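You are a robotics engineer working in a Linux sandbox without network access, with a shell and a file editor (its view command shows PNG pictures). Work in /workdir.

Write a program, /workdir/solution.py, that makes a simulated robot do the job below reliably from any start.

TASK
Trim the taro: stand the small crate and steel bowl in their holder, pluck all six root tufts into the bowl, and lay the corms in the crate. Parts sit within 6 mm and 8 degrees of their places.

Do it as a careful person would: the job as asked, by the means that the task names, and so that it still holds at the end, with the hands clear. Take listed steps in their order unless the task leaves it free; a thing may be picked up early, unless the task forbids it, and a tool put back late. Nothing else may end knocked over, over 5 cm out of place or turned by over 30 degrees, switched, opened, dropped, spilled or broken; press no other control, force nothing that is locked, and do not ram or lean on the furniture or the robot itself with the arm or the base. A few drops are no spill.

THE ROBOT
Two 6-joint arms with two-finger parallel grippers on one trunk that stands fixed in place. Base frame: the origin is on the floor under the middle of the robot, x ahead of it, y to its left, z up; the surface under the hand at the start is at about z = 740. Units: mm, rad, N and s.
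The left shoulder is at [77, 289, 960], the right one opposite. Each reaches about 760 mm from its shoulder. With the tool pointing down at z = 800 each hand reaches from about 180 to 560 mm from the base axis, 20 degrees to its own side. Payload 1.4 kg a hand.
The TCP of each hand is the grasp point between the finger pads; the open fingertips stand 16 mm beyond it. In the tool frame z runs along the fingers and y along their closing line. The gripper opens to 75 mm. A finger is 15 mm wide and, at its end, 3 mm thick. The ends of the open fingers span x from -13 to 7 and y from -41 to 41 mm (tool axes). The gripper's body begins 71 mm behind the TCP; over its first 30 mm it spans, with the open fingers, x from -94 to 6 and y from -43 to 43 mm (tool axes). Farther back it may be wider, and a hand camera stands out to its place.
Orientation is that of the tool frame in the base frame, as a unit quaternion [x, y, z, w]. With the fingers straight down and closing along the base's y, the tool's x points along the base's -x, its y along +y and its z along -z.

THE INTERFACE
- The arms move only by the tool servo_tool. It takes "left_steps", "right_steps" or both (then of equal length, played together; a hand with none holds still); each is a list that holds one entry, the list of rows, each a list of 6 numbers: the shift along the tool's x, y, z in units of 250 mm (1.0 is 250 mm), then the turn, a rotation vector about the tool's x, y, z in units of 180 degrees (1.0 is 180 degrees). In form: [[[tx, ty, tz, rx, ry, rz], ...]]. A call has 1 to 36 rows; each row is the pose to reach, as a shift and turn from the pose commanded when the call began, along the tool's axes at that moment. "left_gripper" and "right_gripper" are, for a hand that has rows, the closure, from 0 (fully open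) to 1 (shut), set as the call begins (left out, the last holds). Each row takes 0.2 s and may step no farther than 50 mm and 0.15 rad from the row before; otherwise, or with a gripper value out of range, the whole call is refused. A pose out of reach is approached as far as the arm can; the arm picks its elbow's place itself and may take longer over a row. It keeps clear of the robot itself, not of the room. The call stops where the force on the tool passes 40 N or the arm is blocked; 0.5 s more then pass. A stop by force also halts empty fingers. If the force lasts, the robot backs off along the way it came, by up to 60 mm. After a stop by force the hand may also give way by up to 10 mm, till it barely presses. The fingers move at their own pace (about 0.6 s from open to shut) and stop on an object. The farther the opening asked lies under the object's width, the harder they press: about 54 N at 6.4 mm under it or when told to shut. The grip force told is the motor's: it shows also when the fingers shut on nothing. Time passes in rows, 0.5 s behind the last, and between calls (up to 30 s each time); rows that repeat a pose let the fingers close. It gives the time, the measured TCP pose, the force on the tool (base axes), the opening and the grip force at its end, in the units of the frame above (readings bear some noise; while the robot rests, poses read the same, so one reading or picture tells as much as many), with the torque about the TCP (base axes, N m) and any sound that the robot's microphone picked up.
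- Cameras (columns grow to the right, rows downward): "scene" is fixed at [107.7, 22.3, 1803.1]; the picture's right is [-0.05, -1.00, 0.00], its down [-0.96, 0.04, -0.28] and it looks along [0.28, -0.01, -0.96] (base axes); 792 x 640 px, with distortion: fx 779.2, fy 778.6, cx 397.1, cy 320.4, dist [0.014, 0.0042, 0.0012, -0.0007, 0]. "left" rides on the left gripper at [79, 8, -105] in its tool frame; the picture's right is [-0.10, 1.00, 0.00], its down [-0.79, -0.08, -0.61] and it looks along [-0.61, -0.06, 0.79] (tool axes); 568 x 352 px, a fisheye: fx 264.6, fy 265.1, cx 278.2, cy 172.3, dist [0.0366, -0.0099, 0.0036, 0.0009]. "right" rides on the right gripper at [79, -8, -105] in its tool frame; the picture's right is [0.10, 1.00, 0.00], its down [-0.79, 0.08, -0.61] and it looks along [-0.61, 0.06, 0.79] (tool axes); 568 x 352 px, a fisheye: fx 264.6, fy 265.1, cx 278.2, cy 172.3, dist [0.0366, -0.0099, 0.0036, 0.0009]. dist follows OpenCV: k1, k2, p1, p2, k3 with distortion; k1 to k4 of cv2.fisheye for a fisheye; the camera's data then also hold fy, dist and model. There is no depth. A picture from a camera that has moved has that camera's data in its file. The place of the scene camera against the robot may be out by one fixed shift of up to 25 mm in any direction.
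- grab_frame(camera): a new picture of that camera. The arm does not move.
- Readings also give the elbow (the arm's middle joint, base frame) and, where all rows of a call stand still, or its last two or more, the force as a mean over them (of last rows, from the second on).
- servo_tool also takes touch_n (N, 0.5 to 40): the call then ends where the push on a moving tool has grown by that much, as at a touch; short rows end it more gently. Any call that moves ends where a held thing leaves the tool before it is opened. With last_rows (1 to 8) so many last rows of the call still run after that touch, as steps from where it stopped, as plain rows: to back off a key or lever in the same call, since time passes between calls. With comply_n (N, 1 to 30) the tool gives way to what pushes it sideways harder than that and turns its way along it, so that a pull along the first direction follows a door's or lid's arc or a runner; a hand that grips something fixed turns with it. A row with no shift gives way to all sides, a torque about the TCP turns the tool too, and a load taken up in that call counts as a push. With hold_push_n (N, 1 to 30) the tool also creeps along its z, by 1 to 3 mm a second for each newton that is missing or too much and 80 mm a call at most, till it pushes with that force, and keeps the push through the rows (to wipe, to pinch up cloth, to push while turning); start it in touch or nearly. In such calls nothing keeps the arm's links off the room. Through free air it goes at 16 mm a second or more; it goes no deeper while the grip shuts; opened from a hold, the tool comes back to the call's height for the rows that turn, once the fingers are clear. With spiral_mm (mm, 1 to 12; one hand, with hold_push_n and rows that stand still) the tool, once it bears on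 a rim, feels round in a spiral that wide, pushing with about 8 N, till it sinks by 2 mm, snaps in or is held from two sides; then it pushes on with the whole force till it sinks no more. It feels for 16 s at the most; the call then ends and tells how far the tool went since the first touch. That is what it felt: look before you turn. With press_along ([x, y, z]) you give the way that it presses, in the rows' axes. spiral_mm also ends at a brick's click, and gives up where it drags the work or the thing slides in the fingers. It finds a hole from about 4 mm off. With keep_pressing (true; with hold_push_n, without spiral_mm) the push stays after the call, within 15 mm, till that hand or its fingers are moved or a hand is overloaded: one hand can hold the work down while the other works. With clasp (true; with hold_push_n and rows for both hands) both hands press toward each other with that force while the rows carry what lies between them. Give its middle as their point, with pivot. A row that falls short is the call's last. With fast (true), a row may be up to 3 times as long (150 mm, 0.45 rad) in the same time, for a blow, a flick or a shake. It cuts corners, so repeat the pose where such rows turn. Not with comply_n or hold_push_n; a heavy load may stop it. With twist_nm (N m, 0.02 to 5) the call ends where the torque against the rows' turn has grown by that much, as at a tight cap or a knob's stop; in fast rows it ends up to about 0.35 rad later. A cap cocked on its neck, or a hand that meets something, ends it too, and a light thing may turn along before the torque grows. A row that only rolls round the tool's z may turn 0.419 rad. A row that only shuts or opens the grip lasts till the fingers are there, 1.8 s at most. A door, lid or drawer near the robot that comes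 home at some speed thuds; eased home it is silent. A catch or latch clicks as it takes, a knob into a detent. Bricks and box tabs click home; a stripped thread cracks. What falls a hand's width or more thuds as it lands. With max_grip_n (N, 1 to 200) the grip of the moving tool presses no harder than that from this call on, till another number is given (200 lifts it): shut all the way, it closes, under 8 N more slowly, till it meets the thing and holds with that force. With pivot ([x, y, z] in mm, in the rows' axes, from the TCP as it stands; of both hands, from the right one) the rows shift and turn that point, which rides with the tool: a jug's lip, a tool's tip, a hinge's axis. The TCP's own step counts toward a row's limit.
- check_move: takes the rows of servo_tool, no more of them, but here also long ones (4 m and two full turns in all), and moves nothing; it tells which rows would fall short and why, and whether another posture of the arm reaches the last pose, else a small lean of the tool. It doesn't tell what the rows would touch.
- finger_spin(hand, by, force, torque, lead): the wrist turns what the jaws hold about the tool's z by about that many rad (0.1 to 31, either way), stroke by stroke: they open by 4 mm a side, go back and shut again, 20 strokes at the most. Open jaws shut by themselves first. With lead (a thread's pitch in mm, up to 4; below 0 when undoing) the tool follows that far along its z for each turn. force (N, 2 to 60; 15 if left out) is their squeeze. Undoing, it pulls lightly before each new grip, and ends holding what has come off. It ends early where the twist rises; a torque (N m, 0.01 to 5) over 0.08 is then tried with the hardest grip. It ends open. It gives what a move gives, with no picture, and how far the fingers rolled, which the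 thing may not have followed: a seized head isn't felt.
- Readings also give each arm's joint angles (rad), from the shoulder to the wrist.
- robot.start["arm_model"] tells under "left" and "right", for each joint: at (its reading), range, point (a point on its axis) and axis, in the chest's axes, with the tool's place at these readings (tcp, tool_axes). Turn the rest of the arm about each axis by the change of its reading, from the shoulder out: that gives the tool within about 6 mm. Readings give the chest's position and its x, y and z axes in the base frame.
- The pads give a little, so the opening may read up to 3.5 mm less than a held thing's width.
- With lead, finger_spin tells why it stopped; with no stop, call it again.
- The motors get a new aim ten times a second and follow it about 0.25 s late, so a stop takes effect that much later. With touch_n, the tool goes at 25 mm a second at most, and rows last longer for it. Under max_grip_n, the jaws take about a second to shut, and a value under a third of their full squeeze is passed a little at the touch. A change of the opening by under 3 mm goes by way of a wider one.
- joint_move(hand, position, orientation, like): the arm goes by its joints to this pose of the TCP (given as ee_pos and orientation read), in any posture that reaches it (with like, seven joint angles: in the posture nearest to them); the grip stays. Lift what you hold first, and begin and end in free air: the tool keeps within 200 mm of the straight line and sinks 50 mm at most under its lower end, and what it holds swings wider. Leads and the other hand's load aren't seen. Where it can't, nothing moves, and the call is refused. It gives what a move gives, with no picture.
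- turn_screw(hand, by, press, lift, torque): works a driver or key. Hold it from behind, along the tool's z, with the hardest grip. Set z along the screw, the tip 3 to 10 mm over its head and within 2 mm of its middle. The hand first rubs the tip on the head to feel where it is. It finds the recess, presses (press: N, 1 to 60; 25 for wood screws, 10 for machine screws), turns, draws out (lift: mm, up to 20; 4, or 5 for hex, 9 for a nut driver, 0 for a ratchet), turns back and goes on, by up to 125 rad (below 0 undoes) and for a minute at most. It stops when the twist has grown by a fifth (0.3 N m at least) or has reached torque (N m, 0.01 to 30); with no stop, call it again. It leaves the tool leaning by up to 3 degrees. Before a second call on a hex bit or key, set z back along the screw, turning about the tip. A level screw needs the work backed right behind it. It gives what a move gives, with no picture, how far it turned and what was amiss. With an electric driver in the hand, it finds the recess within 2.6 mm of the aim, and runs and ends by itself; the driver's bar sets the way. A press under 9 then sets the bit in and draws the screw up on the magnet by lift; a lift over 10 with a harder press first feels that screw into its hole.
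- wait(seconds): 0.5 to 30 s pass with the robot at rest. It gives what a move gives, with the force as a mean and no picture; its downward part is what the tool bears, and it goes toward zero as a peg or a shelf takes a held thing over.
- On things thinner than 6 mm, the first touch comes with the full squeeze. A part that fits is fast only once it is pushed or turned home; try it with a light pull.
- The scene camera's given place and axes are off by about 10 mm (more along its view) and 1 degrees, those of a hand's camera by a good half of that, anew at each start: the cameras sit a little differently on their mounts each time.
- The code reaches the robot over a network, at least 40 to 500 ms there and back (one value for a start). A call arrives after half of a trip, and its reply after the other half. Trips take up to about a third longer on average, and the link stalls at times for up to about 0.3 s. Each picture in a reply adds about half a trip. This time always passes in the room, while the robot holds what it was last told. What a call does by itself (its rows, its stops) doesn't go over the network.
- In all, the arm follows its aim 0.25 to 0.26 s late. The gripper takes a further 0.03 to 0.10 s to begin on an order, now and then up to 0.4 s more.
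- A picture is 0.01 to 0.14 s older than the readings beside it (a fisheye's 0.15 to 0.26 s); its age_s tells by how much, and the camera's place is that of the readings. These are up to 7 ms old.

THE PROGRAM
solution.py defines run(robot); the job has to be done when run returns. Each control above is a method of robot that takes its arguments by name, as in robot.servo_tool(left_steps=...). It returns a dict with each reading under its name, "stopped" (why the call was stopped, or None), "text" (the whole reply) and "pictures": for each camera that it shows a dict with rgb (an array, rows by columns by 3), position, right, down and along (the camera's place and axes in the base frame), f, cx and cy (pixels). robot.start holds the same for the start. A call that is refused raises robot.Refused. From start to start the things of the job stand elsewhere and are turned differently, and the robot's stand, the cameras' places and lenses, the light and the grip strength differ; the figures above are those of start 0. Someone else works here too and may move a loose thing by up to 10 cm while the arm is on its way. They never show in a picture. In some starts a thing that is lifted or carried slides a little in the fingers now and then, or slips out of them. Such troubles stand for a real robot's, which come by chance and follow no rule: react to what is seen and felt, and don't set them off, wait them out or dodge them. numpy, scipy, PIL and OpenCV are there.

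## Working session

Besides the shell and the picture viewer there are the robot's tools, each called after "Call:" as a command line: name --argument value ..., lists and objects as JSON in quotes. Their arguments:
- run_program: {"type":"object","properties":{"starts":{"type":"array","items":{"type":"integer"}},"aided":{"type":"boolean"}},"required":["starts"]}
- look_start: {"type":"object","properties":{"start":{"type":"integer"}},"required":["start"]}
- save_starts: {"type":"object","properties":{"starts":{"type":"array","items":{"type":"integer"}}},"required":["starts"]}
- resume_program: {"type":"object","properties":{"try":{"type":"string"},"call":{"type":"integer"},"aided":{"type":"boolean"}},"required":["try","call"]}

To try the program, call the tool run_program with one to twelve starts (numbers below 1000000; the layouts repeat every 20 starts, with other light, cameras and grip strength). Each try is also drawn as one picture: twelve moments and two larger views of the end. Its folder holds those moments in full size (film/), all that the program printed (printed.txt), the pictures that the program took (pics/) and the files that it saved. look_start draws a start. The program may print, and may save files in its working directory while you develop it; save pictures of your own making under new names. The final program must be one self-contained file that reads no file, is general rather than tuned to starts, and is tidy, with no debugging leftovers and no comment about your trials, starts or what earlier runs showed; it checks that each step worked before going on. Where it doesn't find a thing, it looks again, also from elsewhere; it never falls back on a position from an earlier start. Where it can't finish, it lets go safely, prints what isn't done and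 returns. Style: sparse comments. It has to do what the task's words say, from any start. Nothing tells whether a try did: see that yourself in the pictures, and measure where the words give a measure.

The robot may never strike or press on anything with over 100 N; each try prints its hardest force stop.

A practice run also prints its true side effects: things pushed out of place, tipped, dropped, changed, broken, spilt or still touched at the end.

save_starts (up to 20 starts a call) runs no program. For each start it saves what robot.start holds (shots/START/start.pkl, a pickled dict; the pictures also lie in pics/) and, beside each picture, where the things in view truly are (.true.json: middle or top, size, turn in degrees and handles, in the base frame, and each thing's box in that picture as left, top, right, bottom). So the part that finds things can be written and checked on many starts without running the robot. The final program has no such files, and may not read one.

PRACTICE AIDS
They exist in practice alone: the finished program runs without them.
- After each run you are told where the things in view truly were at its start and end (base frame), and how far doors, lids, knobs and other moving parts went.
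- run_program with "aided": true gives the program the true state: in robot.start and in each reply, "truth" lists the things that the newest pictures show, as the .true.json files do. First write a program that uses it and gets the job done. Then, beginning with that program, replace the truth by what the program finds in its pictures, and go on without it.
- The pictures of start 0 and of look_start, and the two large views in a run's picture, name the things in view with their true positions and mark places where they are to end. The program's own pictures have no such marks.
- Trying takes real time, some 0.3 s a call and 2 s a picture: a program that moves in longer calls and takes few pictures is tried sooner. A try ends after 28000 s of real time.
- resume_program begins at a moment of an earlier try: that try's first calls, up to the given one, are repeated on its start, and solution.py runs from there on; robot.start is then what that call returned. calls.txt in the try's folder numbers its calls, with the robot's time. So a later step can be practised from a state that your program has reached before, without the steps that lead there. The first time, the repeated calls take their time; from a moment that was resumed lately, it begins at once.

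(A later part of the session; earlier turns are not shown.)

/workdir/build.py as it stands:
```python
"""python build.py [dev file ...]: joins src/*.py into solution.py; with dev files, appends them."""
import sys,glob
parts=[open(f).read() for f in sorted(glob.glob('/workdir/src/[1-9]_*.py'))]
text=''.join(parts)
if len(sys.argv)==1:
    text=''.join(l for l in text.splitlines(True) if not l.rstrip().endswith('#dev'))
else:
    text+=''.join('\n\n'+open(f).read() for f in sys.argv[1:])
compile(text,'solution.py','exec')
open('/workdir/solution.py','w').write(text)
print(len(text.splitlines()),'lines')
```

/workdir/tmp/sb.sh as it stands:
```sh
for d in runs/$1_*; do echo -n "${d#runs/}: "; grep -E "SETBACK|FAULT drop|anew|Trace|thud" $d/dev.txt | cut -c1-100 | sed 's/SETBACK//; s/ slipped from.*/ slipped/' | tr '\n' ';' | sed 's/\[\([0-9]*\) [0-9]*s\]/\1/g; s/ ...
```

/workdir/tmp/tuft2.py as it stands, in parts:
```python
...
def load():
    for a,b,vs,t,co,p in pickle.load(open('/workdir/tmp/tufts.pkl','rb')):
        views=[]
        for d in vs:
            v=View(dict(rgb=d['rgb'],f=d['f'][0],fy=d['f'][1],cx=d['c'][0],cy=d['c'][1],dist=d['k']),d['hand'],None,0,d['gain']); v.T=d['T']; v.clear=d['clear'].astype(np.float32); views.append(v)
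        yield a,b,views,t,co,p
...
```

Call:
run_program --starts '[56,57,58,59,60,61,62,63]'

```text
start 56: the program ran to its end; ended at 1145 s after 409 calls; force stops 0; side effects: none; picture: runs/017_start56/film.png
truly, at the start (base frame, mm): small crate middle [510.0, 470.0, 777.0], turned -8.0 degrees; steel bowl middle [485.0, -331.0, 771.0], turned -168.0 degrees; taro corm middle [462.0, 268.0, 761.0], turned -41.0 degrees; root tuft middle [469.0, 277.0, 796.0], turned -41.0 degrees; taro corm middle [377.0, 154.0, 760.0], turned 15.0 degrees; root tuft middle [379.0, 143.0, 791.0], turned 15.0 degrees; taro corm middle [400.0, 72.0, 759.0], turned 2.0 degrees; root tuft middle [399.0, 73.0, 793.0], turned 2.0 degrees; taro corm middle [438.0, -18.0, 758.0], turned -21.0 degrees; root tuft middle [427.0, -27.0, 786.0], turned -21.0 degrees; taro corm middle [374.0, -94.0, 760.0], turned 2.0 degrees; root tuft middle [371.0, -98.0, 794.0], turned 2.0 degrees; taro corm middle [401.0, -183.0, 759.0], turned 33.0 degrees; root tuft middle [393.0, -171.0, 789.0], turned 33.0 degrees
truly, at the end (base frame, mm): small crate middle [566.0, 107.0, 781.0], turned -90.0 degrees; steel bowl middle [569.0, -94.0, 775.0], turned -118.0 degrees; taro corm middle [602.0, 175.0, 769.0], turned -85.0 degrees; root tuft middle [559.0, -117.0, 762.0], turned -60.0 degrees; taro corm middle [593.0, 39.0, 769.0], turned -14.0 degrees; root tuft middle [586.0, -118.0, 760.0], turned -86.0 degrees; taro corm middle [532.0, 107.0, 768.0], turned 15.0 degrees; root tuft middle [563.0, -91.0, 761.0], turned 20.0 degrees; taro corm middle [542.0, 172.0, 768.0], turned -111.0 degrees; root tuft middle [596.0, -84.0, 759.0], turned 3.0 degrees; taro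 corm middle [539.0, 33.0, 769.0], turned 8.0 degrees; root tuft middle [539.0, -91.0, 760.0], turned 4.0 degrees; taro corm middle [597.0, 109.0, 768.0], turned 119.0 degrees; root tuft middle [579.0, -60.0, 761.0], turned 77.0 degrees
Done.

start 57: the program ran to its end; ended at 1140 s after 489 calls; force stops 0; side effects: none; picture: runs/017_start57/film.png
truly, at the start (base frame, mm): small crate middle [668.0, 341.0, 777.0], turned -180.0 degrees; steel bowl middle [562.0, -443.0, 771.0], turned -164.0 degrees; taro corm middle [422.0, 152.0, 761.0], turned -40.0 degrees; root tuft middle [428.0, 161.0, 796.0], turned -40.0 degrees; taro corm middle [427.0, 54.0, 760.0], turned 15.0 degrees; root tuft middle [429.0, 43.0, 791.0], turned 15.0 degrees; taro corm middle [450.0, -28.0, 759.0], turned 2.0 degrees; root tuft middle [449.0, -27.0, 793.0], turned 2.0 degrees; taro corm middle [458.0, -198.0, 758.0], turned 0.0 degrees; root tuft middle [451.0, -210.0, 786.0], turned 0.0 degrees; taro corm middle [554.0, -291.0, 760.0], turned 15.0 degrees; root tuft middle [552.0, -299.0, 793.0], turned 15.0 degrees; taro corm middle [414.0, -318.0, 759.0], turned 5.0 degrees; root tuft middle [413.0, -304.0, 789.0], turned 5.0 degrees
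truly, at the end (base frame, mm): small crate middle [618.0, 12.0, 781.0], turned 90.0 degrees; steel bowl middle [619.0, -194.0, 775.0], turned -116.0 degrees; taro corm middle [597.0, 10.0, 770.0], turned 179.0 degrees; root tuft middle [623.0, -203.0, 761.0], turned -61.0 degrees; taro corm middle [599.0, 72.0, 769.0], turned -6.0 degrees; root tuft middle [616.0, -178.0, 760.0], turned -22.0 degrees; taro corm middle [576.0, -64.0, 768.0], turned -5.0 degrees; root tuft middle [650.0, -215.0, 761.0], turned -36.0 degrees; taro corm middle [660.0, 6.0, 768.0], turned -72.0 degrees; root tuft middle [597.0, -192.0, 760.0], turned -28.0 degrees; taro corm middle [651.0, -65.0, 769.0], turned -2.0 degrees; root tuft middle [657.0, -191.0, 759.0], turned 33.0 degrees; taro corm middle [657.0, 71.0, 768.0], turned -77.0 degrees; root tuft middle [601.0, -226.0, 761.0], turned -27.0 degrees
Done.

start 58: the program ran to its end; ended at 1055 s after 397 calls; force stops 0; side effects: none; picture: runs/017_start58/film.png
truly, at the start (base frame, mm): small crate middle [457.0, 263.0, 777.0], turned -132.0 degrees; steel bowl middle [488.0, -427.0, 771.0], turned 89.0 degrees; taro corm middle [318.0, 55.0, 761.0], turned 2.0 degrees; root tuft middle [316.0, 66.0, 796.0], turned 2.0 degrees; taro corm middle [327.0, -46.0, 760.0], turned 15.0 degrees; root tuft middle [329.0, -57.0, 791.0], turned 15.0 degrees; taro corm middle [350.0, -128.0, 759.0], turned 2.0 degrees; root tuft middle [349.0, -127.0, 793.0], turned 2.0 degrees; taro corm middle [309.0, -258.0, 758.0], turned -17.0 degrees; root tuft middle [298.0, -267.0, 786.0], turned -17.0 degrees; taro corm middle [349.0, -522.0, 760.0], turned 38.0 degrees; root tuft middle [349.0, -527.0, 794.0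], turned 38.0 degrees; taro corm middle [312.0, -416.0, 759.0], turned 36.0 degrees; root tuft middle [303.0, -405.0, 789.0], turned 36.0 degrees
truly, at the end (base frame, mm): small crate middle [516.0, -93.0, 781.0], turned 90.0 degrees; steel bowl middle [520.0, -295.0, 775.0], turned 107.0 degrees; taro corm middle [494.0, -159.0, 769.0], turned -83.0 degrees; root tuft middle [512.0, -284.0, 760.0], turned 81.0 degrees; taro corm middle [481.0, -25.0, 769.0], turned 62.0 degrees; root tuft middle [556.0, -292.0, 760.0], turned -27.0 degrees; taro corm middle [483.0, -94.0, 769.0], turned 83.0 degrees; root tuft middle [517.0, -333.0, 761.0], turned -64.0 degrees; taro corm middle [565.0, -157.0, 769.0], turned 62.0 degrees; root tuft middle [501.0, -306.0, 760.0], turned 10.0 degrees; taro corm middle [548.0, -95.0, 769.0], turned 102.0 degrees; root tuft middle [536.0, -316.0, 759.0], turned 139.0 degrees; taro corm middle [547.0, -22.0, 768.0], turned 124.0 degrees; root tuft middle [539.0, -263.0, 761.0], turned 75.0 degrees
Done.

start 59: the program ran to its end; ended at 1104 s after 433 calls; force stops 0; side effects: none; picture: runs/017_start59/film.png
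truly, at the start (base frame, mm): small crate middle [715.0, 248.0, 777.0], turned 67.0 degrees; steel bowl middle [543.0, -499.0, 771.0], turned -140.0 degrees; taro corm middle [447.0, 138.0, 761.0], turned 6.0 degrees; root tuft middle [445.0, 149.0, 796.0], turned 6.0 degrees; taro corm middle [427.0, 4.0, 760.0], turned 15.0 degrees; root tuft middle [429.0, -7.0, 791.0], turned 15.0 degrees; taro corm middle [450.0, -78.0, 759.0], turned 2.0 degrees; root tuft middle [449.0, -77.0, 793.0], turned 2.0 degrees; taro corm middle [482.0, -225.0, 758.0], turned -38.0 degrees; root tuft middle [469.0, -230.0, 786.0], turned -38.0 degrees; taro corm middle [386.0, -432.0, 760.0], turned -23.0 degrees; root tuft middle [381.0, -435.0, 794.0], turned -23.0 degrees; taro corm middle [441.0, -323.0, 759.0], turned -12.0 degrees; root tuft middle [444.0, -309.0, 789.0], turned -12.0 degrees
truly, at the end (base frame, mm): small crate middle [617.0, -39.0, 781.0], turned 91.0 degrees; steel bowl middle [619.0, -245.0, 775.0], turned -105.0 degrees; taro corm middle [591.0, -117.0, 770.0], turned 170.0 degrees; root tuft middle [589.0, -259.0, 761.0], turned 4.0 degrees; taro corm middle [649.0, -109.0, 768.0], turned 77.0 degrees; root tuft middle [656.0, -244.0, 760.0], turned 38.0 degrees; taro corm middle [648.0, -45.0, 768.0], turned 169.0 degrees; root tuft middle [612.0, -233.0, 761.0], turned -12.0 degrees; taro corm middle [594.0, 14.0, 768.0], turned -40.0 degrees; root tuft middle [616.0, -260.0, 760.0], turned -174.0 degrees; taro corm middle [585.0, -56.0, 769.0], turned 176.0 degrees; root tuft middle [645.0, -275.0, 763.0], turned -75.0 degrees; taro corm middle [656.0, 14.0, 768.0], turned 33.0 degrees; root tuft middle [638.0, -223.0, 761.0], turned 100.0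 degrees
Done.

start 60: the program ran to its end; ended at 997 s after 401 calls; force stops 0; side effects: none; picture: runs/017_start60/film.png
truly, at the start (base frame, mm): small crate middle [506.0, 299.0, 777.0], turned -102.0 degrees; steel bowl middle [521.0, -358.0, 771.0], turned 123.0 degrees; taro corm middle [332.0, 169.0, 761.0], turned -31.0 degrees; root tuft middle [337.0, 179.0, 796.0], turned -31.0 degrees; taro corm middle [327.0, 54.0, 760.0], turned 15.0 degrees; root tuft middle [329.0, 43.0, 791.0], turned 15.0 degrees; taro corm middle [350.0, -28.0, 759.0], turned 2.0 degrees; root tuft middle [349.0, -27.0, 793.0], turned 2.0 degrees; taro corm middle [349.0, -110.0, 758.0], turned 5.0 degrees; root tuft middle [343.0, -122.0, 786.0], turned 5.0 degrees; taro corm middle [305.0, -191.0, 760.0], turned -175.0 degrees; root tuft middle [308.0, -187.0, 794.0], turned -175.0 degrees; taro corm middle [340.0, -282.0, 759.0], turned 47.0 degrees; root tuft middle [329.0, -273.0, 789.0], turned 47.0 degrees
truly, at the end (base frame, mm): small crate middle [516.0, 9.0, 781.0], turned -90.0 degrees; steel bowl middle [519.0, -194.0, 775.0], turned 160.0 degrees; taro corm middle [552.0, -62.0, 769.0], turned -101.0 degrees; root tuft middle [534.0, -214.0, 761.0], turned -121.0 degrees; taro corm middle [497.0, 5.0, 769.0], turned 20.0 degrees; root tuft middle [494.0, -209.0, 760.0], turned 21.0 degrees; taro corm middle [488.0, 76.0, 769.0], turned -176.0 degrees; root tuft middle [556.0, -193.0, 761.0], turned 15.0 degrees; taro corm middle [494.0, -53.0, 768.0], turned 82.0 degrees; root tuft middle [523.0, -175.0, 760.0], turned -6.0 degrees; taro corm middle [547.0, 77.0, 769.0], turned 83.0 degrees; root tuft middle [495.0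, -180.0, 760.0], turned 143.0 degrees; taro corm middle [546.0, 5.0, 768.0], turned 113.0 degrees; root tuft middle [513.0, -231.0, 761.0], turned 98.0 degrees
Done.

start 61: the program ran to its end; ended at 1000 s after 407 calls; force stops 0; side effects: none; picture: runs/017_start61/film.png
truly, at the start (base frame, mm): small crate middle [526.0, 324.0, 777.0], turned 93.0 degrees; steel bowl middle [644.0, -346.0, 771.0], turned -33.0 degrees; taro corm middle [404.0, 132.0, 761.0], turned -3.0 degrees; root tuft middle [403.0, 143.0, 796.0], turned -3.0 degrees; taro corm middle [377.0, 54.0, 760.0], turned 15.0 degrees; root tuft middle [379.0, 43.0, 791.0], turned 15.0 degrees; taro corm middle [400.0, -28.0, 759.0], turned 2.0 degrees; root tuft middle [399.0, -27.0, 793.0], turned 2.0 degrees; taro corm middle [403.0, -161.0, 758.0], turned -61.0 degrees; root tuft middle [389.0, -161.0, 786.0], turned -61.0 degrees; taro corm middle [388.0, -414.0, 760.0], turned 40.0 degrees; root tuft middle [388.0, -420.0, 794.0], turned 40.0 degrees; taro corm middle [431.0, -320.0, 759.0], turned -3.0 degrees; root tuft middle [432.0, -306.0, 789.0], turned -3.0 degrees
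truly, at the end (base frame, mm): small crate middle [566.0, 7.0, 781.0], turned 90.0 degrees; steel bowl middle [570.0, -195.0, 775.0], turned -24.0 degrees; taro corm middle [601.0, 70.0, 770.0], turned 102.0 degrees; root tuft middle [570.0, -168.0, 761.0], turned 64.0 degrees; taro corm middle [539.0, 63.0, 770.0], turned 12.0 degrees; root tuft middle [567.0, -199.0, 760.0], turned -92.0 degrees; taro corm middle [539.0, -65.0, 768.0], turned 116.0 degrees; root tuft middle [607.0, -190.0, 761.0], turned -12.0 degrees; taro corm middle [524.0, 4.0, 769.0], turned -2.0 degrees; root tuft middle [591.0, -209.0, 760.0], turned 17.0 degrees; taro corm middle [601.0, -59.0, 769.0], turned 87.0 degrees; root tuft middle [574.0, -231.0, 760.0], turned 99.0 degrees; taro corm middle [597.0, 9.0, 768.0], turned -88.0 degrees; root tuft middle [537.0, -198.0, 761.0], turned -3.0 degrees
Done.

start 62: the program ran to its end; ended at 1026 s after 426 calls; force stops 0; side effects: none; picture: runs/017_start62/film.png
truly, at the start (base frame, mm): small crate middle [545.0, 363.0, 777.0], turned -12.0 degrees; steel bowl middle [480.0, -404.0, 771.0], turned 130.0 degrees; taro corm middle [320.0, 213.0, 761.0], turned -30.0 degrees; root tuft middle [324.0, 223.0, 796.0], turned -30.0 degrees; taro corm middle [327.0, 104.0, 760.0], turned 15.0 degrees; root tuft middle [329.0, 93.0, 791.0], turned 15.0 degrees; taro corm middle [350.0, 22.0, 759.0], turned 2.0 degrees; root tuft middle [349.0, 23.0, 793.0], turned 2.0 degrees; taro corm middle [391.0, -65.0, 758.0], turned -10.0 degrees; root tuft middle [382.0, -76.0, 786.0], turned -10.0 degrees; taro corm middle [339.0, -136.0, 760.0], turned -4.0 degrees; root tuft middle [335.0, -140.0, 794.0],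 turned -4.0 degrees; taro corm middle [366.0, -230.0, 759.0], turned 6.0 degrees; root tuft middle [365.0, -215.0, 789.0], turned 6.0 degrees
truly, at the end (base frame, mm): small crate middle [516.0, 58.0, 781.0], turned -90.0 degrees; steel bowl middle [519.0, -144.0, 775.0], turned 142.0 degrees; taro corm middle [560.0, 121.0, 770.0], turned 111.0 degrees; root tuft middle [507.0, -158.0, 760.0], turned -58.0 degrees; taro corm middle [484.0, 57.0, 769.0], turned 90.0 degrees; root tuft middle [503.0, -125.0, 760.0], turned -27.0 degrees; taro corm middle [494.0, 123.0, 769.0], turned -117.0 degrees; root tuft middle [550.0, -163.0, 761.0], turned 15.0 degrees; taro corm middle [547.0, -6.0, 768.0], turned 59.0 degrees; root tuft middle [539.0, -112.0, 760.0], turned 29.0 degrees; taro corm middle [490.0, -12.0, 769.0], turned -147.0 degrees; root tuft middle [529.0, -177.0, 759.0], turned 77.0 degrees; taro corm middle [542.0, 65.0, 768.0], turned 102.0 degrees; root tuft middle [532.0, -144.0, 761.0], turned -130.0 degrees
Done.

start 63: the program ran to its end; ended at 975 s after 385 calls; force stops 0; side effects: none; picture: runs/017_start63/film.png
truly, at the start (base frame, mm): small crate middle [521.0, 341.0, 777.0], turned 100.0 degrees; steel bowl middle [466.0, -490.0, 771.0], turned 109.0 degrees; taro corm middle [329.0, 210.0, 761.0], turned -23.0 degrees; root tuft middle [332.0, 221.0, 796.0], turned -23.0 degrees; taro corm middle [277.0, 54.0, 760.0], turned 15.0 degrees; root tuft middle [279.0, 43.0, 791.0], turned 15.0 degrees; taro corm middle [300.0, -28.0, 759.0], turned 2.0 degrees; root tuft middle [299.0, -27.0, 793.0], turned 2.0 degrees; taro corm middle [333.0, -138.0, 758.0], turned 2.0 degrees; root tuft middle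 [326.0, -150.0, 786.0], turned 2.0 degrees; taro corm middle [380.0, -310.0, 760.0], turned 15.0 degrees; root tuft middle [378.0, -316.0, 794.0], turned 15.0 degrees; taro corm middle [278.0, -304.0, 759.0], turned 9.0 degrees; root tuft middle [275.0, -290.0, 789.0], turned 9.0 degrees
truly, at the end (base frame, mm): small crate middle [466.0, 7.0, 781.0], turned 90.0 degrees; steel bowl middle [468.0, -196.0, 775.0], turned 149.0 degrees; taro corm middle [437.0, 11.0, 769.0], turned -96.0 degrees; root tuft middle [470.0, -189.0, 763.0], turned -19.0 degrees; taro corm middle [435.0, 71.0, 769.0], turned -75.0 degrees; root tuft middle [441.0, -176.0, 760.0], turned 27.0 degrees; taro corm middle [508.0, -67.0, 768.0], turned 66.0 degrees; root tuft middle [485.0, -167.0, 761.0], turned 77.0 degrees; taro corm middle [442.0, -58.0, 768.0], turned 69.0 degrees; root tuft middle [489.0, -228.0, 760.0], turned -122.0 degrees; taro corm middle [500.0, -11.0, 769.0], turned -77.0 degrees; root tuft middle [439.0, -209.0, 760.0], turned 27.0 degrees; taro corm middle [497.0, 71.0, 768.0], turned 82.0 degrees; root tuft middle [467.0, -215.0, 764.0], turned 62.0 degrees
Done.
```

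```bash
cd /workdir; bash tmp/sb.sh 017; ls runs/017_start56; for d in runs/017_*; do echo -n "$d "; grep -E "seated\?" $d/dev.txt | cut -d']' -f2 | tr '\n' ';'; echo; done
```

```text
017_start56: 
017_start57: 71 the crate does not sit in its place;120 the bowl is not where it was;
017_start58: 
017_start59: 80 the bowl is not where it was;
017_start60: 
017_start61: 
017_start62: 74 the bowl is not where it was;
017_start63: 
calls.txt
dev.txt
film
film.png
log.pkl
pics
printed.txt
solution.py
runs/017_start56    seated? share 0.91 aside 4.1 raised -0.7 lean 0.3 askew 0.1;   seated? share 0.82 aside 1.3 raised -0.1 lean 0.5 askew 0.0;
runs/017_start57    seated? share 0.97 aside 4.4 raised 8.4 lean 2.2 askew 0.9;   seated? share 0.90 aside 3.0 raised 0.0 lean 0.5 askew 0.4;   seated? share 0.82 aside 1.5 raised 1.1 lean 0.7 askew 0.0;
runs/017_start58    seated? share 0.96 aside 3.2 raised -0.1 lean 0.1 askew 0.0;   seated? share 0.79 aside 0.8 raised 0.2 lean 1.0 askew 0.0;
runs/017_start59    seated? share 0.93 aside 3.4 raised -0.2 lean 0.4 askew 0.7;   seated? share 0.80 aside 1.4 raised 0.3 lean 0.9 askew 0.0;
runs/017_start60    seated? share 0.96 aside 0.8 raised -0.5 lean 0.1 askew 0.1;   seated? share 0.82 aside 1.0 raised 0.1 lean 0.7 askew 0.0;
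runs/017_start61    seated? share 0.97 aside 3.9 raised -0.1 lean 0.3 askew 0.3;   seated? share 0.80 aside 0.6 raised 0.3 lean 0.6 askew 0.0;
runs/017_start62    seated? share 0.95 aside 3.5 raised 0.5 lean 0.6 askew 0.0;   seated? share 0.89 aside 1.0 raised 0.2 lean 0.5 askew 0.0;
runs/017_start63    seated? share 0.98 aside 3.3 raised -0.2 lean 0.5 askew 0.2;   seated? share 0.82 aside 1.5 raised 0.3 lean 0.9 askew 0.0;
```

```bash
cd /workdir; python - <<'E'
import json
for t in json.load(open('/workdir/shots/0/pics/000_scene.true.json'))[:3] if isinstance(json.load(open('/workdir/shots/0/pics/000_scene.true.json')),list) else [json.load(open('/workdir/shots/0/pics/000_scene.true.json'))]: print(str(t)[:900])
E
```

```text
{'time_s': 0.0, 'things': [{'name': 'small crate', 'centre': [506.0, 299.0, 777.0], 'size': [220.0, 160.0, 75.0], 'yaw': -102.0, 'tilt': 0, 'foot_top_z': [740.0, 815.0], 'box': [79, 189, 238, 321]}, {'name': 'steel bowl', 'centre': [521.0, -358.0, 771.0], 'size': [144.0, 140.0, 63.0], 'yaw': 123.0, 'tilt': 0, 'foot_top_z': [740.0, 803.0], 'box': [629, 182, 706, 268]}, {'name': 'taro corm', 'centre': [332.0, 169.0, 761.0], 'size': [61.0, 49.0, 46.0], 'yaw': -31.0, 'tilt': 22, 'foot_top_z': [728.0, 795.0], 'box': [259, 360, 299, 406]}, {'name': 'root tuft', 'centre': [337.0, 179.0, 796.0], 'size': [26.0, 26.0, 27.0], 'yaw': -31.0, 'tilt': 22, 'foot_top_z': [778.0, 815.0], 'box': [254, 366, 277, 386]}, {'name': 'taro corm', 'centre': [327.0, 54.0, 760.0], 'size': [55.0, 46.0, 42.0], 'yaw': 15.0, 'tilt': 21, 'foot_top_z': [731.0, 788.0], 'box': [345, 364, 379, 404]}, {'name': 'root tuft', 'c
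```

```bash
cd /workdir && for s in 56 57 60; do grep -E "way|down|hover|wall grip|seated" runs/017_start$s/dev.txt | cut -c1-170 | head -20; echo; done
```

```text
[40 102s]   wall grip crate cost 2.3 True lean 23
[42 121s]   wall grip crate cost 2.3 True lean 23
[51 142s]   hover share 0.84 change [ 0.54 -0.39 -0.04  0.66  0.31  0.11] off [-0.38  1.58  1.2   0.88  0.22  0.18]
[52 145s]   way [ 6.66  6.66 14.39] [ 6.8   5.71 15.93  3.7  -3.67 -0.21]
[53 147s]   way [-6.34 -6.34 13.39] [-3.37 -2.93 14.27  3.5  -3.7   0.16]
[54 149s]   way [-4. -4. -1.] [-2.25 -3.8   2.91  0.32 -0.89 -0.18]
[55 150s]   down [-2.89 -2.13  0.07  0.23  0.36 -0.04]
[69 185s]   seated? share 0.91 aside 4.1 raised -0.7 lean 0.3 askew 0.1
[69 185s]   wall grip bowl cost 1.2 True lean 22
[71 191s]   wall grip bowl cost 1.2 True lean 22
[83 218s]   hover share 0.75 change [ 5.03 -0.05  0.54 -2.45  0.51 -0.  ] off [ 3.65 -0.39 -0.61 -2.56  0.65 -0.05]
[87 222s]   hover share 0.76 change [-0.16  0.14  0.13 -0.09  0.16 -0.  ] off [-0.98 -0.88  0.4  -0.49  0.23 -0.29]
[88 226s]   way [ 3.36 -6.04  6.  ] [ 3.46 -5.5   8.24 -3.41 -1.69 -0.02]
[89 228s]   way [-2.96  5.32  5.  ] [ 0.2   0.61  7.89 -3.48 -2.72 -0.11]
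[90 230s]   way [-1.94  3.5  -1.  ] [ 1.17  0.84  2.72 -0.87 -0.59 -0.25]
[91 231s]   down [ 0.    0.02 -0.23 -0.15  0.02 -0.2 ]
[105 267s]   seated? share 0.82 aside 1.3 raised -0.1 lean 0.5 askew 0.0

[40 86s]   wall grip crate cost 3.0 True lean 46
[42 104s]   wall grip crate cost 3.0 True lean 46
[53 126s]   hover share 0.55 change [ 1.45  3.44 -0.65 -0.35  0.29 -0.31] off [ 2.96  1.62 -2.12 -0.57  0.21 -0.29]
[54 128s]   way [ 6.66 -6.66 14.39] [11.44 -5.76 15.76 -3.78 -3.85  0.23]
[55 130s]   way [-6.34  6.34 13.39] [-1.2   4.54 17.44 -3.71 -4.77 -0.31]
[56 132s]   way [-4.  4. -1.] [ 1.82  5.52  7.72  0.02 -1.03  0.35]
[57 133s]   down [ 1.84  5.51  3.74  0.43 -0.21  0.48]
[71 164s]   seated? share 0.97 aside 4.4 raised 8.4 lean 2.2 askew 0.9
[85 189s]   wall grip crate cost 3.8 True lean 35
[87 196s]   wall grip crate cost 3.7 True lean 43
[98 212s]   hover share 0.75 change [-1.22  0.17 -1.65 -0.04  1.54  0.04] off [ 0.87 -1.87  0.77 -0.25  1.02 -0.03]
[99 214s]   way [ 6.66 -6.66 14.39] [ 9.72 -7.4  18.43 -3.94 -3.63 -0.01]
[100 216s]   way [-6.34  6.34 13.39] [-2.34  5.25 16.88 -3.59 -4.12  0.01]
[101 218s]   way [-4.  4. -1.] [-0.88  4.25  3.46 -0.61 -0.61  0.02]
[102 220s]   down [-1.31  4.58  0.06 -0.01  0.54  0.52]
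[116 250s]   seated? share 0.90 aside 3.0 raised 0.0 lean 0.5 askew 0.4
[116 250s]   wall grip bowl cost 1.1 True lean 22
[118 255s]   wall grip bowl cost 1.1 True lean 22
[137 299s]   wall grip bowl cost 1.2 True lean 22
[139 302s]   wall grip bowl cost 1.2 True lean 22

[40 97s]   wall grip crate cost 2.3 True lean 12
[42 114s]   wall grip crate cost 2.3 True lean 12
[53 135s]   hover share 0.71 change [ 0.92 -2.89 -0.89  1.06 -0.17  0.31] off [ 1.94 -3.76 -3.43  0.84 -0.18  0.19]
[54 137s]   way [-6.66  6.66 14.39] [-8.87  4.88 14.36  3.6   3.38  0.1 ]
[55 139s]   way [ 6.34 -6.34 13.39] [ 2.97 -4.75 15.18  3.81  3.73  0.11]
[56 141s]   way [ 4. -4. -1.] [ 3.03 -4.3   0.64  0.4   0.1  -0.13]
[57 143s]   down [ 0.85 -0.94 -0.43  0.36 -0.06 -0.14]
[71 172s]   seated? share 0.96 aside 0.8 raised -0.5 lean 0.1 askew 0.1
[71 172s]   wall grip bowl cost 1.1 True lean 22
[73 177s]   wall grip bowl cost 1.1 True lean 22
[82 197s]   hover share 0.67 change [ 1.91  1.43  0.23 -2.86  0.77 -0.  ] off [ 3.14  0.64  0.64 -2.7   0.75  0.02]
[83 199s]   way [ 4.83 -4.95  6.  ] [11.3  -4.93 11.24 -2.83 -3.23  0.13]
[84 201s]   way [-4.25  4.36  5.  ] [-3.03  2.23  6.37 -2.51 -2.83  0.18]
[85 203s]   way [-2.79  2.86 -1.  ] [-2.1   2.41 -0.72 -0.48 -0.06 -0.13]
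[86 204s]   down [-0.5   1.72 -0.58  0.04 -0.13 -0.01]
[100 239s]   seated? share 0.82 aside 1.0 raised 0.1 lean 0.7 askew 0.0
```

```bash
cd /workdir && for s in 57 59 62; do grep -E "vessel bowl|refit bowl|SETBACK" runs/017_start$s/dev.txt | cut -c1-120 | head -8; echo; done; python build.py; cp solution.py sol_clean_017.py; python tmp/lint.py
```

```text
[40 86s]   vessel bowl share 0.97 [ 566.38 -435.02  739.24]
[71 164s] SETBACK the crate does not sit in its place
[85 189s]   vessel bowl share 0.93 [ 564.38 -434.91  739.28]
[118 255s]   refit bowl 1 share 1.00 [ 1.32 -0.43  1.3 ]
[120 262s]   refit bowl 1 share 0.02 [-0.59  0.48  0.  ]
[120 262s] SETBACK the bowl is not where it was
[136 292s]   vessel bowl share 0.06 [ 573.03 -437.11  740.06]
[136 292s]   vessel bowl share 0.80 [ 528.34 -388.59  739.83]

[40 92s]   vessel bowl share 0.91 [ 560.78 -497.11  739.62]
[78 182s]   refit bowl 1 share 0.93 [-0.66 -0.29  1.2 ]
[80 188s]   refit bowl 1 share 0.02 [-1.69 -1.97 -0.03]
[80 188s] SETBACK the bowl is not where it was
[96 221s]   vessel bowl share 0.02 [ 551.87 -496.15  739.96]
[96 221s]   vessel bowl share 1.00 [ 573.27 -408.32  739.83]
[99 232s]   refit bowl 1 share 1.00 [ 4.38 -6.5   1.08]
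[101 239s]   refit bowl 1 share 0.76 [-3.   -1.37 -0.65]

[40 91s]   vessel bowl share 0.98 [ 477.36 -406.62  739.54]
[72 167s]   refit bowl 1 share 0.99 [0.24 0.01 0.46]
[74 170s]   refit bowl 1 share 0.01 [0.54 0.12 0.  ]
[74 170s] SETBACK the bowl is not where it was
[90 201s]   vessel bowl share 0.10 [ 482.12 -406.92  740.04]
[90 201s]   vessel bowl share 0.96 [ 433.27 -355.24  739.54]
[93 211s]   refit bowl 1 share 1.00 [1.56 0.08 0.79]
[95 215s]   refit bowl 1 share 1.00 [ 0.35 -0.25  0.12]

2039 lines
unused top ['run']
stored only set()
undefined top x
undefined top y
0 lines over 120 []
```

Call:
run_program --starts '[164,165,166,167,168,169,170,171]'

```text
start 164: the program ran to its end; ended at 1159 s after 409 calls; force stops 0; side effects: none; picture: runs/018_start164/film.png
truly, at the start (base frame, mm): small crate middle [657.0, 242.0, 777.0], turned -16.0 degrees; steel bowl middle [570.0, -384.0, 771.0], turned 79.0 degrees; taro corm middle [477.0, 135.0, 761.0], turned -17.0 degrees; root tuft middle [479.0, 145.0, 796.0], turned -17.0 degrees; taro corm middle [427.0, 4.0, 760.0], turned 15.0 degrees; root tuft middle [429.0, -7.0, 791.0], turned 15.0 degrees; taro corm middle [450.0, -78.0, 759.0], turned 2.0 degrees; root tuft middle [449.0, -77.0, 793.0], turned 2.0 degrees; taro corm middle [469.0, -165.0, 758.0], turned -19.0 degrees; root tuft middle [459.0, -174.0, 786.0], turned -19.0 degrees; taro corm middle [480.0, -241.0, 760.0], turned 4.0 degrees; root tuft middle [476.0, -246.0, 794.0], turned 4.0 degrees; taro corm middle [427.0, -359.0, 759.0], turned 37.0 degrees; root tuft middle [419.0, -348.0, 789.0], turned 37.0 degrees
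truly, at the end (base frame, mm): small crate middle [618.0, -40.0, 781.0], turned -90.0 degrees; steel bowl middle [620.0, -245.0, 775.0], turned 98.0 degrees; taro corm middle [586.0, 36.0, 769.0], turned 177.0 degrees; root tuft middle [634.0, -210.0, 761.0], turned 14.0 degrees; taro corm middle [587.0, -107.0, 769.0], turned -1.0 degrees; root tuft middle [652.0, -263.0, 760.0], turned -42.0 degrees; taro corm middle [652.0, -113.0, 768.0], turned 59.0 degrees; root tuft middle [611.0, -241.0, 761.0], turned 19.0 degrees; taro corm middle [585.0, -42.0, 768.0], turned 133.0 degrees; root tuft middle [618.0, -267.0, 760.0], turned 19.0 degrees; taro corm middle [652.0, -46.0, 769.0], turned -180.0 degrees; root tuft middle [584.0, -246.0, 759.0], turned -84.0 degrees; taro corm middle [649.0, 24.0, 768.0], turned -60.0 degrees; root tuft middle [639.0, -238.0, 761.0], turned -22.0 degrees
Done.

start 165: the program ran to its end; ended at 1030 s after 397 calls; force stops 0; side effects: none; picture: runs/018_start165/film.png
truly, at the start (base frame, mm): small crate middle [523.0, 374.0, 777.0], turned -19.0 degrees; steel bowl middle [612.0, -462.0, 771.0], turned -48.0 degrees; taro corm middle [410.0, 151.0, 761.0], turned -20.0 degrees; root tuft middle [413.0, 161.0, 796.0], turned -20.0 degrees; taro corm middle [427.0, 54.0, 760.0], turned 15.0 degrees; root tuft middle [429.0, 43.0, 791.0], turned 15.0 degrees; taro corm middle [450.0, -28.0, 759.0], turned 2.0 degrees; root tuft middle [449.0, -27.0, 793.0], turned 2.0 degrees; taro corm middle [413.0, -101.0, 758.0], turned -13.0 degrees; root tuft middle [404.0, -111.0, 786.0], turned -13.0 degrees; taro corm middle [396.0, -189.0, 760.0], turned 79.0 degrees; root tuft middle [399.0,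 -194.0, 794.0], turned 79.0 degrees; taro corm middle [421.0, -273.0, 759.0], turned 4.0 degrees; root tuft middle [420.0, -258.0, 789.0], turned 4.0 degrees
truly, at the end (base frame, mm): small crate middle [617.0, 13.0, 781.0], turned -90.0 degrees; steel bowl middle [620.0, -195.0, 775.0], turned -23.0 degrees; taro corm middle [590.0, 10.0, 769.0], turned -176.0 degrees; root tuft middle [623.0, -220.0, 760.0], turned -55.0 degrees; taro corm middle [652.0, -60.0, 769.0], turned 173.0 degrees; root tuft middle [631.0, -166.0, 760.0], turned -47.0 degrees; taro corm middle [582.0, 70.0, 768.0], turned 4.0 degrees; root tuft middle [653.0, -210.0, 761.0], turned -40.0 degrees; taro corm middle [650.0, 78.0, 768.0], turned 81.0 degrees; root tuft middle [620.0, -194.0, 760.0], turned -3.0 degrees; taro corm middle [647.0, 15.0, 770.0], turned -23.0 degrees; root tuft middle [594.0, -214.0, 759.0], turned -56.0 degrees; taro corm middle [582.0, -59.0, 768.0], turned 172.0 degrees; root tuft middle [598.0, -180.0, 760.0], turned 68.0 degrees
Done.

start 166: the program ran to its end; ended at 1114 s after 393 calls; force stops 0; side effects: none; picture: runs/018_start166/film.png
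truly, at the start (base frame, mm): small crate middle [503.0, 250.0, 777.0], turned 114.0 degrees; steel bowl middle [532.0, -476.0, 771.0], turned 113.0 degrees; taro corm middle [390.0, 65.0, 761.0], turned -3.0 degrees; root tuft middle [389.0, 76.0, 796.0], turned -3.0 degrees; taro corm middle [327.0, -46.0, 760.0], turned 15.0 degrees; root tuft middle [329.0, -57.0, 791.0], turned 15.0 degrees; taro corm middle [350.0, -128.0, 759.0], turned 2.0 degrees; root tuft middle [349.0, -127.0, 793.0], turned 2.0 degrees; taro corm middle [309.0, -235.0, 758.0], turned -34.0 degrees; root tuft middle [296.0, -241.0, 786.0], turned -34.0 degrees; taro corm middle [406.0, -287.0, 761.0], turned -7.0 degrees; root tuft middle [401.0, -291.0, 794.0], turned -7.0 degrees; taro corm middle [334.0, -378.0, 759.0], turned -13.0 degrees; root tuft middle [337.0, -364.0, 789.0], turned -13.0 degrees; leaflet middle [728.0, -149.0, 873.0], turned -85.0 degrees
truly, at the end (base frame, mm): small crate middle [520.0, -93.0, 781.0], turned 90.0 degrees; steel bowl middle [519.0, -295.0, 775.0], turned 136.0 degrees; taro corm middle [553.0, -27.0, 771.0], turned 121.0 degrees; root tuft middle [546.0, -316.0, 761.0], turned -62.0 degrees; taro corm middle [484.0, -94.0, 769.0], turned 74.0 degrees; root tuft middle [550.0, -289.0, 760.0], turned -45.0 degrees; taro corm middle [491.0, -152.0, 769.0], turned -32.0 degrees; root tuft middle [526.0, -276.0, 760.0], turned -117.0 degrees; taro corm middle [484.0, -24.0, 769.0], turned 73.0 degrees; root tuft middle [523.0, -299.0, 760.0], turned -107.0 degrees; taro corm middle [553.0, -88.0, 769.0], turned -79.0 degrees; root tuft middle [496.0, -273.0, 759.0], turned -38.0 degrees; taro corm middle [551.0, -161.0, 768.0], turned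 107.0 degrees; root tuft middle [492.0, -312.0, 761.0], turned 45.0 degrees
Done.

start 167: the program ran to its end; ended at 1102 s after 405 calls; force stops 0; side effects: none; picture: runs/018_start167/film.png
truly, at the start (base frame, mm): small crate middle [522.0, 288.0, 777.0], turned -137.0 degrees; steel bowl middle [536.0, -518.0, 771.0], turned 172.0 degrees; taro corm middle [432.0, 96.0, 761.0], turned -24.0 degrees; root tuft middle [436.0, 107.0, 796.0], turned -24.0 degrees; taro corm middle [377.0, 4.0, 760.0], turned 15.0 degrees; root tuft middle [379.0, -7.0, 791.0], turned 15.0 degrees; taro corm middle [400.0, -78.0, 759.0], turned 2.0 degrees; root tuft middle [399.0, -77.0, 793.0], turned 2.0 degrees; taro corm middle [368.0, -163.0, 758.0], turned -25.0 degrees; root tuft middle [356.0, -170.0, 786.0], turned -25.0 degrees; taro corm middle [593.0, -357.0, 760.0], turned -54.0 degrees; root tuft middle [587.0, -357.0, 794.0], turned -54.0 degrees; taro corm middle [484.0, -351.0, 759.0], turned 28.0 degrees; root tuft middle [477.0, -338.0, 789.0], turned 28.0 degrees
truly, at the end (base frame, mm): small crate middle [569.0, -38.0, 781.0], turned 90.0 degrees; steel bowl middle [570.0, -244.0, 775.0], turned -163.0 degrees; taro corm middle [532.0, -110.0, 771.0], turned -4.0 degrees; root tuft middle [570.0, -267.0, 761.0], turned -129.0 degrees; taro corm middle [537.0, -35.0, 769.0], turned 4.0 degrees; root tuft middle [605.0, -233.0, 760.0], turned -2.0 degrees; taro corm middle [528.0, 26.0, 768.0], turned -6.0 degrees; root tuft middle [569.0, -228.0, 760.0], turned -89.0 degrees; taro corm middle [604.0, -97.0, 768.0], turned 101.0 degrees; root tuft middle [544.0, -267.0, 759.0], turned -16.0 degrees; taro corm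 middle [600.0, -36.0, 769.0], turned 101.0 degrees; root tuft middle [597.0, -264.0, 760.0], turned -174.0 degrees; taro corm middle [610.0, 25.0, 768.0], turned 100.0 degrees; root tuft middle [542.0, -240.0, 764.0], turned -22.0 degrees
Done.

start 168: the program ran to its end; ended at 1049 s after 415 calls; force stops 0; side effects: none; picture: runs/018_start168/film.png
truly, at the start (base frame, mm): small crate middle [585.0, 366.0, 777.0], turned 47.0 degrees; steel bowl middle [753.0, -477.0, 771.0], turned 50.0 degrees; taro corm middle [519.0, 164.0, 761.0], turned 27.0 degrees; root tuft middle [513.0, 173.0, 796.0], turned 27.0 degrees; taro corm middle [427.0, 54.0, 760.0], turned 15.0 degrees; root tuft middle [429.0, 43.0, 791.0], turned 15.0 degrees; taro corm middle [450.0, -28.0, 759.0], turned 2.0 degrees; root tuft middle [449.0, -27.0, 793.0], turned 2.0 degrees; taro corm middle [454.0, -218.0, 758.0], turned -8.0 degrees; root tuft middle [446.0, -229.0, 786.0], turned -8.0 degrees; taro corm middle [536.0, -338.0, 760.0], turned -108.0 degrees; root tuft middle [533.0, -333.0, 794.0], turned -108.0 degrees; taro corm middle [433.0, -315.0, 759.0], turned 19.0 degrees; root tuft middle [428.0, -302.0, 789.0], turned 19.0 degrees
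truly, at the end (base frame, mm): small crate middle [617.0, 11.0, 781.0], turned -90.0 degrees; steel bowl middle [619.0, -196.0, 775.0], turned 49.0 degrees; taro corm middle [572.0, -64.0, 770.0], turned -13.0 degrees; root tuft middle [610.0, -231.0, 761.0], turned 16.0 degrees; taro corm middle [587.0, 74.0, 769.0], turned 5.0 degrees; root tuft middle [634.0, -181.0, 763.0], turned -38.0 degrees; taro corm middle [654.0, -58.0, 768.0], turned 74.0 degrees; root tuft middle [657.0, -193.0, 761.0], turned -17.0 degrees; taro corm middle [645.0, 69.0, 768.0], turned -10.0 degrees; root tuft middle [603.0, -201.0, 759.0], turned -5.0 degrees; taro corm middle [592.0, 4.0, 769.0], turned -169.0 degrees; root tuft middle [635.0, -209.0, 759.0], turned -105.0 degrees; taro corm middle [655.0, 3.0, 768.0], turned 101.0 degrees; root tuft middle [608.0, -160.0, 761.0], turned 106.0 degrees
Done.

start 169: the program ran to its end; ended at 1079 s after 429 calls; force stops 0; side effects: none; picture: runs/018_start169/film.png
truly, at the start (base frame, mm): small crate middle [368.0, 500.0, 777.0], turned -67.0 degrees; steel bowl middle [360.0, -319.0, 771.0], turned -170.0 degrees; taro corm middle [206.0, 259.0, 761.0], turned -12.0 degrees; root tuft middle [207.0, 270.0, 796.0], turned -12.0 degrees; taro corm middle [227.0, 154.0, 760.0], turned 15.0 degrees; root tuft middle [229.0, 143.0, 791.0], turned 15.0 degrees; taro corm middle [250.0, 72.0, 759.0], turned 2.0 degrees; root tuft middle [249.0, 73.0, 793.0], turned 2.0 degrees; taro corm middle [281.0, -48.0, 758.0], turned -4.0 degrees; root tuft middle [273.0, -60.0, 786.0], turned -4.0 degrees; taro corm middle [204.0, -325.0, 760.0], turned -179.0 degrees; root tuft middle [208.0, -321.0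, 794.0], turned -179.0 degrees; taro corm middle [231.0, -162.0, 759.0], turned 15.0 degrees; root tuft middle [227.0, -148.0, 789.0], turned 15.0 degrees; leaflet middle [656.0, 122.0, 873.0], turned -98.0 degrees
truly, at the end (base frame, mm): small crate middle [416.0, 107.0, 781.0], turned -90.0 degrees; steel bowl middle [419.0, -95.0, 775.0], turned -161.0 degrees; taro corm middle [448.0, 106.0, 769.0], turned -92.0 degrees; root tuft middle [406.0, -64.0, 761.0], turned 177.0 degrees; taro corm middle [448.0, 175.0, 769.0], turned -88.0 degrees; root tuft middle [444.0, -110.0, 760.0], turned -27.0 degrees; taro corm middle [389.0, 169.0, 769.0], turned -101.0 degrees; root tuft middle [411.0, -89.0, 760.0], turned -62.0 degrees; taro corm middle [386.0, 109.0, 769.0], turned -66.0 degrees; root tuft middle [445.0, -69.0, 760.0], turned 49.0 degrees; taro corm middle [467.0, 50.0, 769.0], turned -95.0 degrees; root tuft middle [384.0, -106.0, 759.0], turned 131.0 degrees; taro corm middle [400.0, 45.0, 768.0], turned 92.0 degrees; root tuft middle [407.0, -121.0, 761.0], turned 61.0 degrees
Done.

start 170: the program ran to its end; ended at 1105 s after 401 calls; force stops 0; side effects: none; picture: runs/018_start170/film.png
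truly, at the start (base frame, mm): small crate middle [657.0, 372.0, 777.0], turned -84.0 degrees; steel bowl middle [627.0, -356.0, 771.0], turned -158.0 degrees; taro corm middle [519.0, 198.0, 761.0], turned -15.0 degrees; root tuft middle [520.0, 209.0, 796.0], turned -15.0 degrees; taro corm middle [427.0, 54.0, 760.0], turned 15.0 degrees; root tuft middle [429.0, 43.0, 791.0], turned 15.0 degrees; taro corm middle [450.0, -28.0, 759.0], turned 2.0 degrees; root tuft middle [449.0, -27.0, 793.0], turned 2.0 degrees; taro corm middle [491.0, -109.0, 758.0], turned -9.0 degrees; root tuft middle [482.0, -119.0, 786.0], turned -9.0 degrees; taro corm middle [437.0, -396.0, 760.0], turned 148.0 degrees; root tuft middle [442.0, -394.0, 794.0], turned 148.0 degrees; taro corm middle [435.0, -225.0, 759.0], turned 45.0 degrees; root tuft middle [424.0, -215.0, 789.0], turned 45.0 degrees
truly, at the end (base frame, mm): small crate middle [619.0, 10.0, 781.0], turned -90.0 degrees; steel bowl middle [619.0, -195.0, 775.0], turned -151.0 degrees; taro corm middle [594.0, 5.0, 769.0], turned -10.0 degrees; root tuft middle [636.0, -166.0, 760.0], turned 141.0 degrees; taro corm middle [595.0, 64.0, 769.0], turned -166.0 degrees; root tuft middle [602.0, -199.0, 760.0], turned 13.0 degrees; taro corm middle [582.0, -62.0, 768.0], turned -15.0 degrees; root tuft middle [654.0, -189.0, 761.0], turned -5.0 degrees; taro corm middle [653.0, 79.0, 768.0], turned 74.0 degrees; root tuft middle [634.0, -203.0, 760.0], turned 21.0 degrees; taro corm middle [651.0, -53.0, 769.0], turned -109.0 degrees; root tuft middle [606.0, -171.0, 759.0], turned 74.0 degrees; taro corm middle [657.0, 9.0, 768.0], turned -92.0 degrees; root tuft middle [598.0, -224.0, 760.0], turned -97.0 degrees
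Done.

start 171: the program ran to its end; ended at 1062 s after 402 calls; force stops 0; side effects: none; picture: runs/018_start171/film.png
truly, at the start (base frame, mm): small crate middle [380.0, 252.0, 777.0], turned -103.0 degrees; steel bowl middle [526.0, -451.0, 771.0], turned 137.0 degrees; taro corm middle [384.0, 76.0, 761.0], turned 0.0 degrees; root tuft middle [383.0, 87.0, 796.0], turned 0.0 degrees; taro corm middle [277.0, -46.0, 760.0], turned 15.0 degrees; root tuft middle [279.0, -57.0, 791.0], turned 15.0 degrees; taro corm middle [300.0, -128.0, 759.0], turned 2.0 degrees; root tuft middle [299.0, -127.0, 793.0], turned 2.0 degrees; taro corm middle [283.0, -205.0, 758.0], turned -32.0 degrees; root tuft middle [271.0, -211.0, 786.0], turned -32.0 degrees; taro corm middle [254.0, -284.0, 760.0], turned 0.0 degrees; root tuft middle [250.0, -288.0, 794.0], turned 0.0 degrees; taro corm middle [347.0, -375.0, 759.0], turned -12.0 degrees; root tuft middle [350.0, -361.0, 789.0], turned -12.0 degrees; leaflet middle [710.0, -89.0, 873.0], turned -103.0 degrees
truly, at the end (base frame, mm): small crate middle [470.0, -92.0, 781.0], turned -90.0 degrees; steel bowl middle [470.0, -296.0, 775.0], turned 162.0 degrees; taro corm middle [432.0, -21.0, 771.0], turned -118.0 degrees; root tuft middle [437.0, -279.0, 761.0], turned -73.0 degrees; taro corm middle [438.0, -94.0, 769.0], turned 112.0 degrees; root tuft middle [504.0, -288.0, 760.0], turned -11.0 degrees; taro corm middle [432.0, -164.0, 769.0], turned 90.0 degrees; root tuft middle [473.0, -333.0, 761.0], turned -66.0 degrees; taro corm middle [502.0, -97.0, 769.0], turned 52.0 degrees; root tuft middle [482.0, -276.0, 759.0], turned -22.0 degrees; taro corm middle [497.0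, -157.0, 769.0], turned 94.0 degrees; root tuft middle [468.0, -303.0, 759.0], turned 117.0 degrees; taro corm middle [500.0, -25.0, 768.0], turned -61.0 degrees; root tuft middle [440.0, -314.0, 760.0], turned 130.0 degrees
Done.
```

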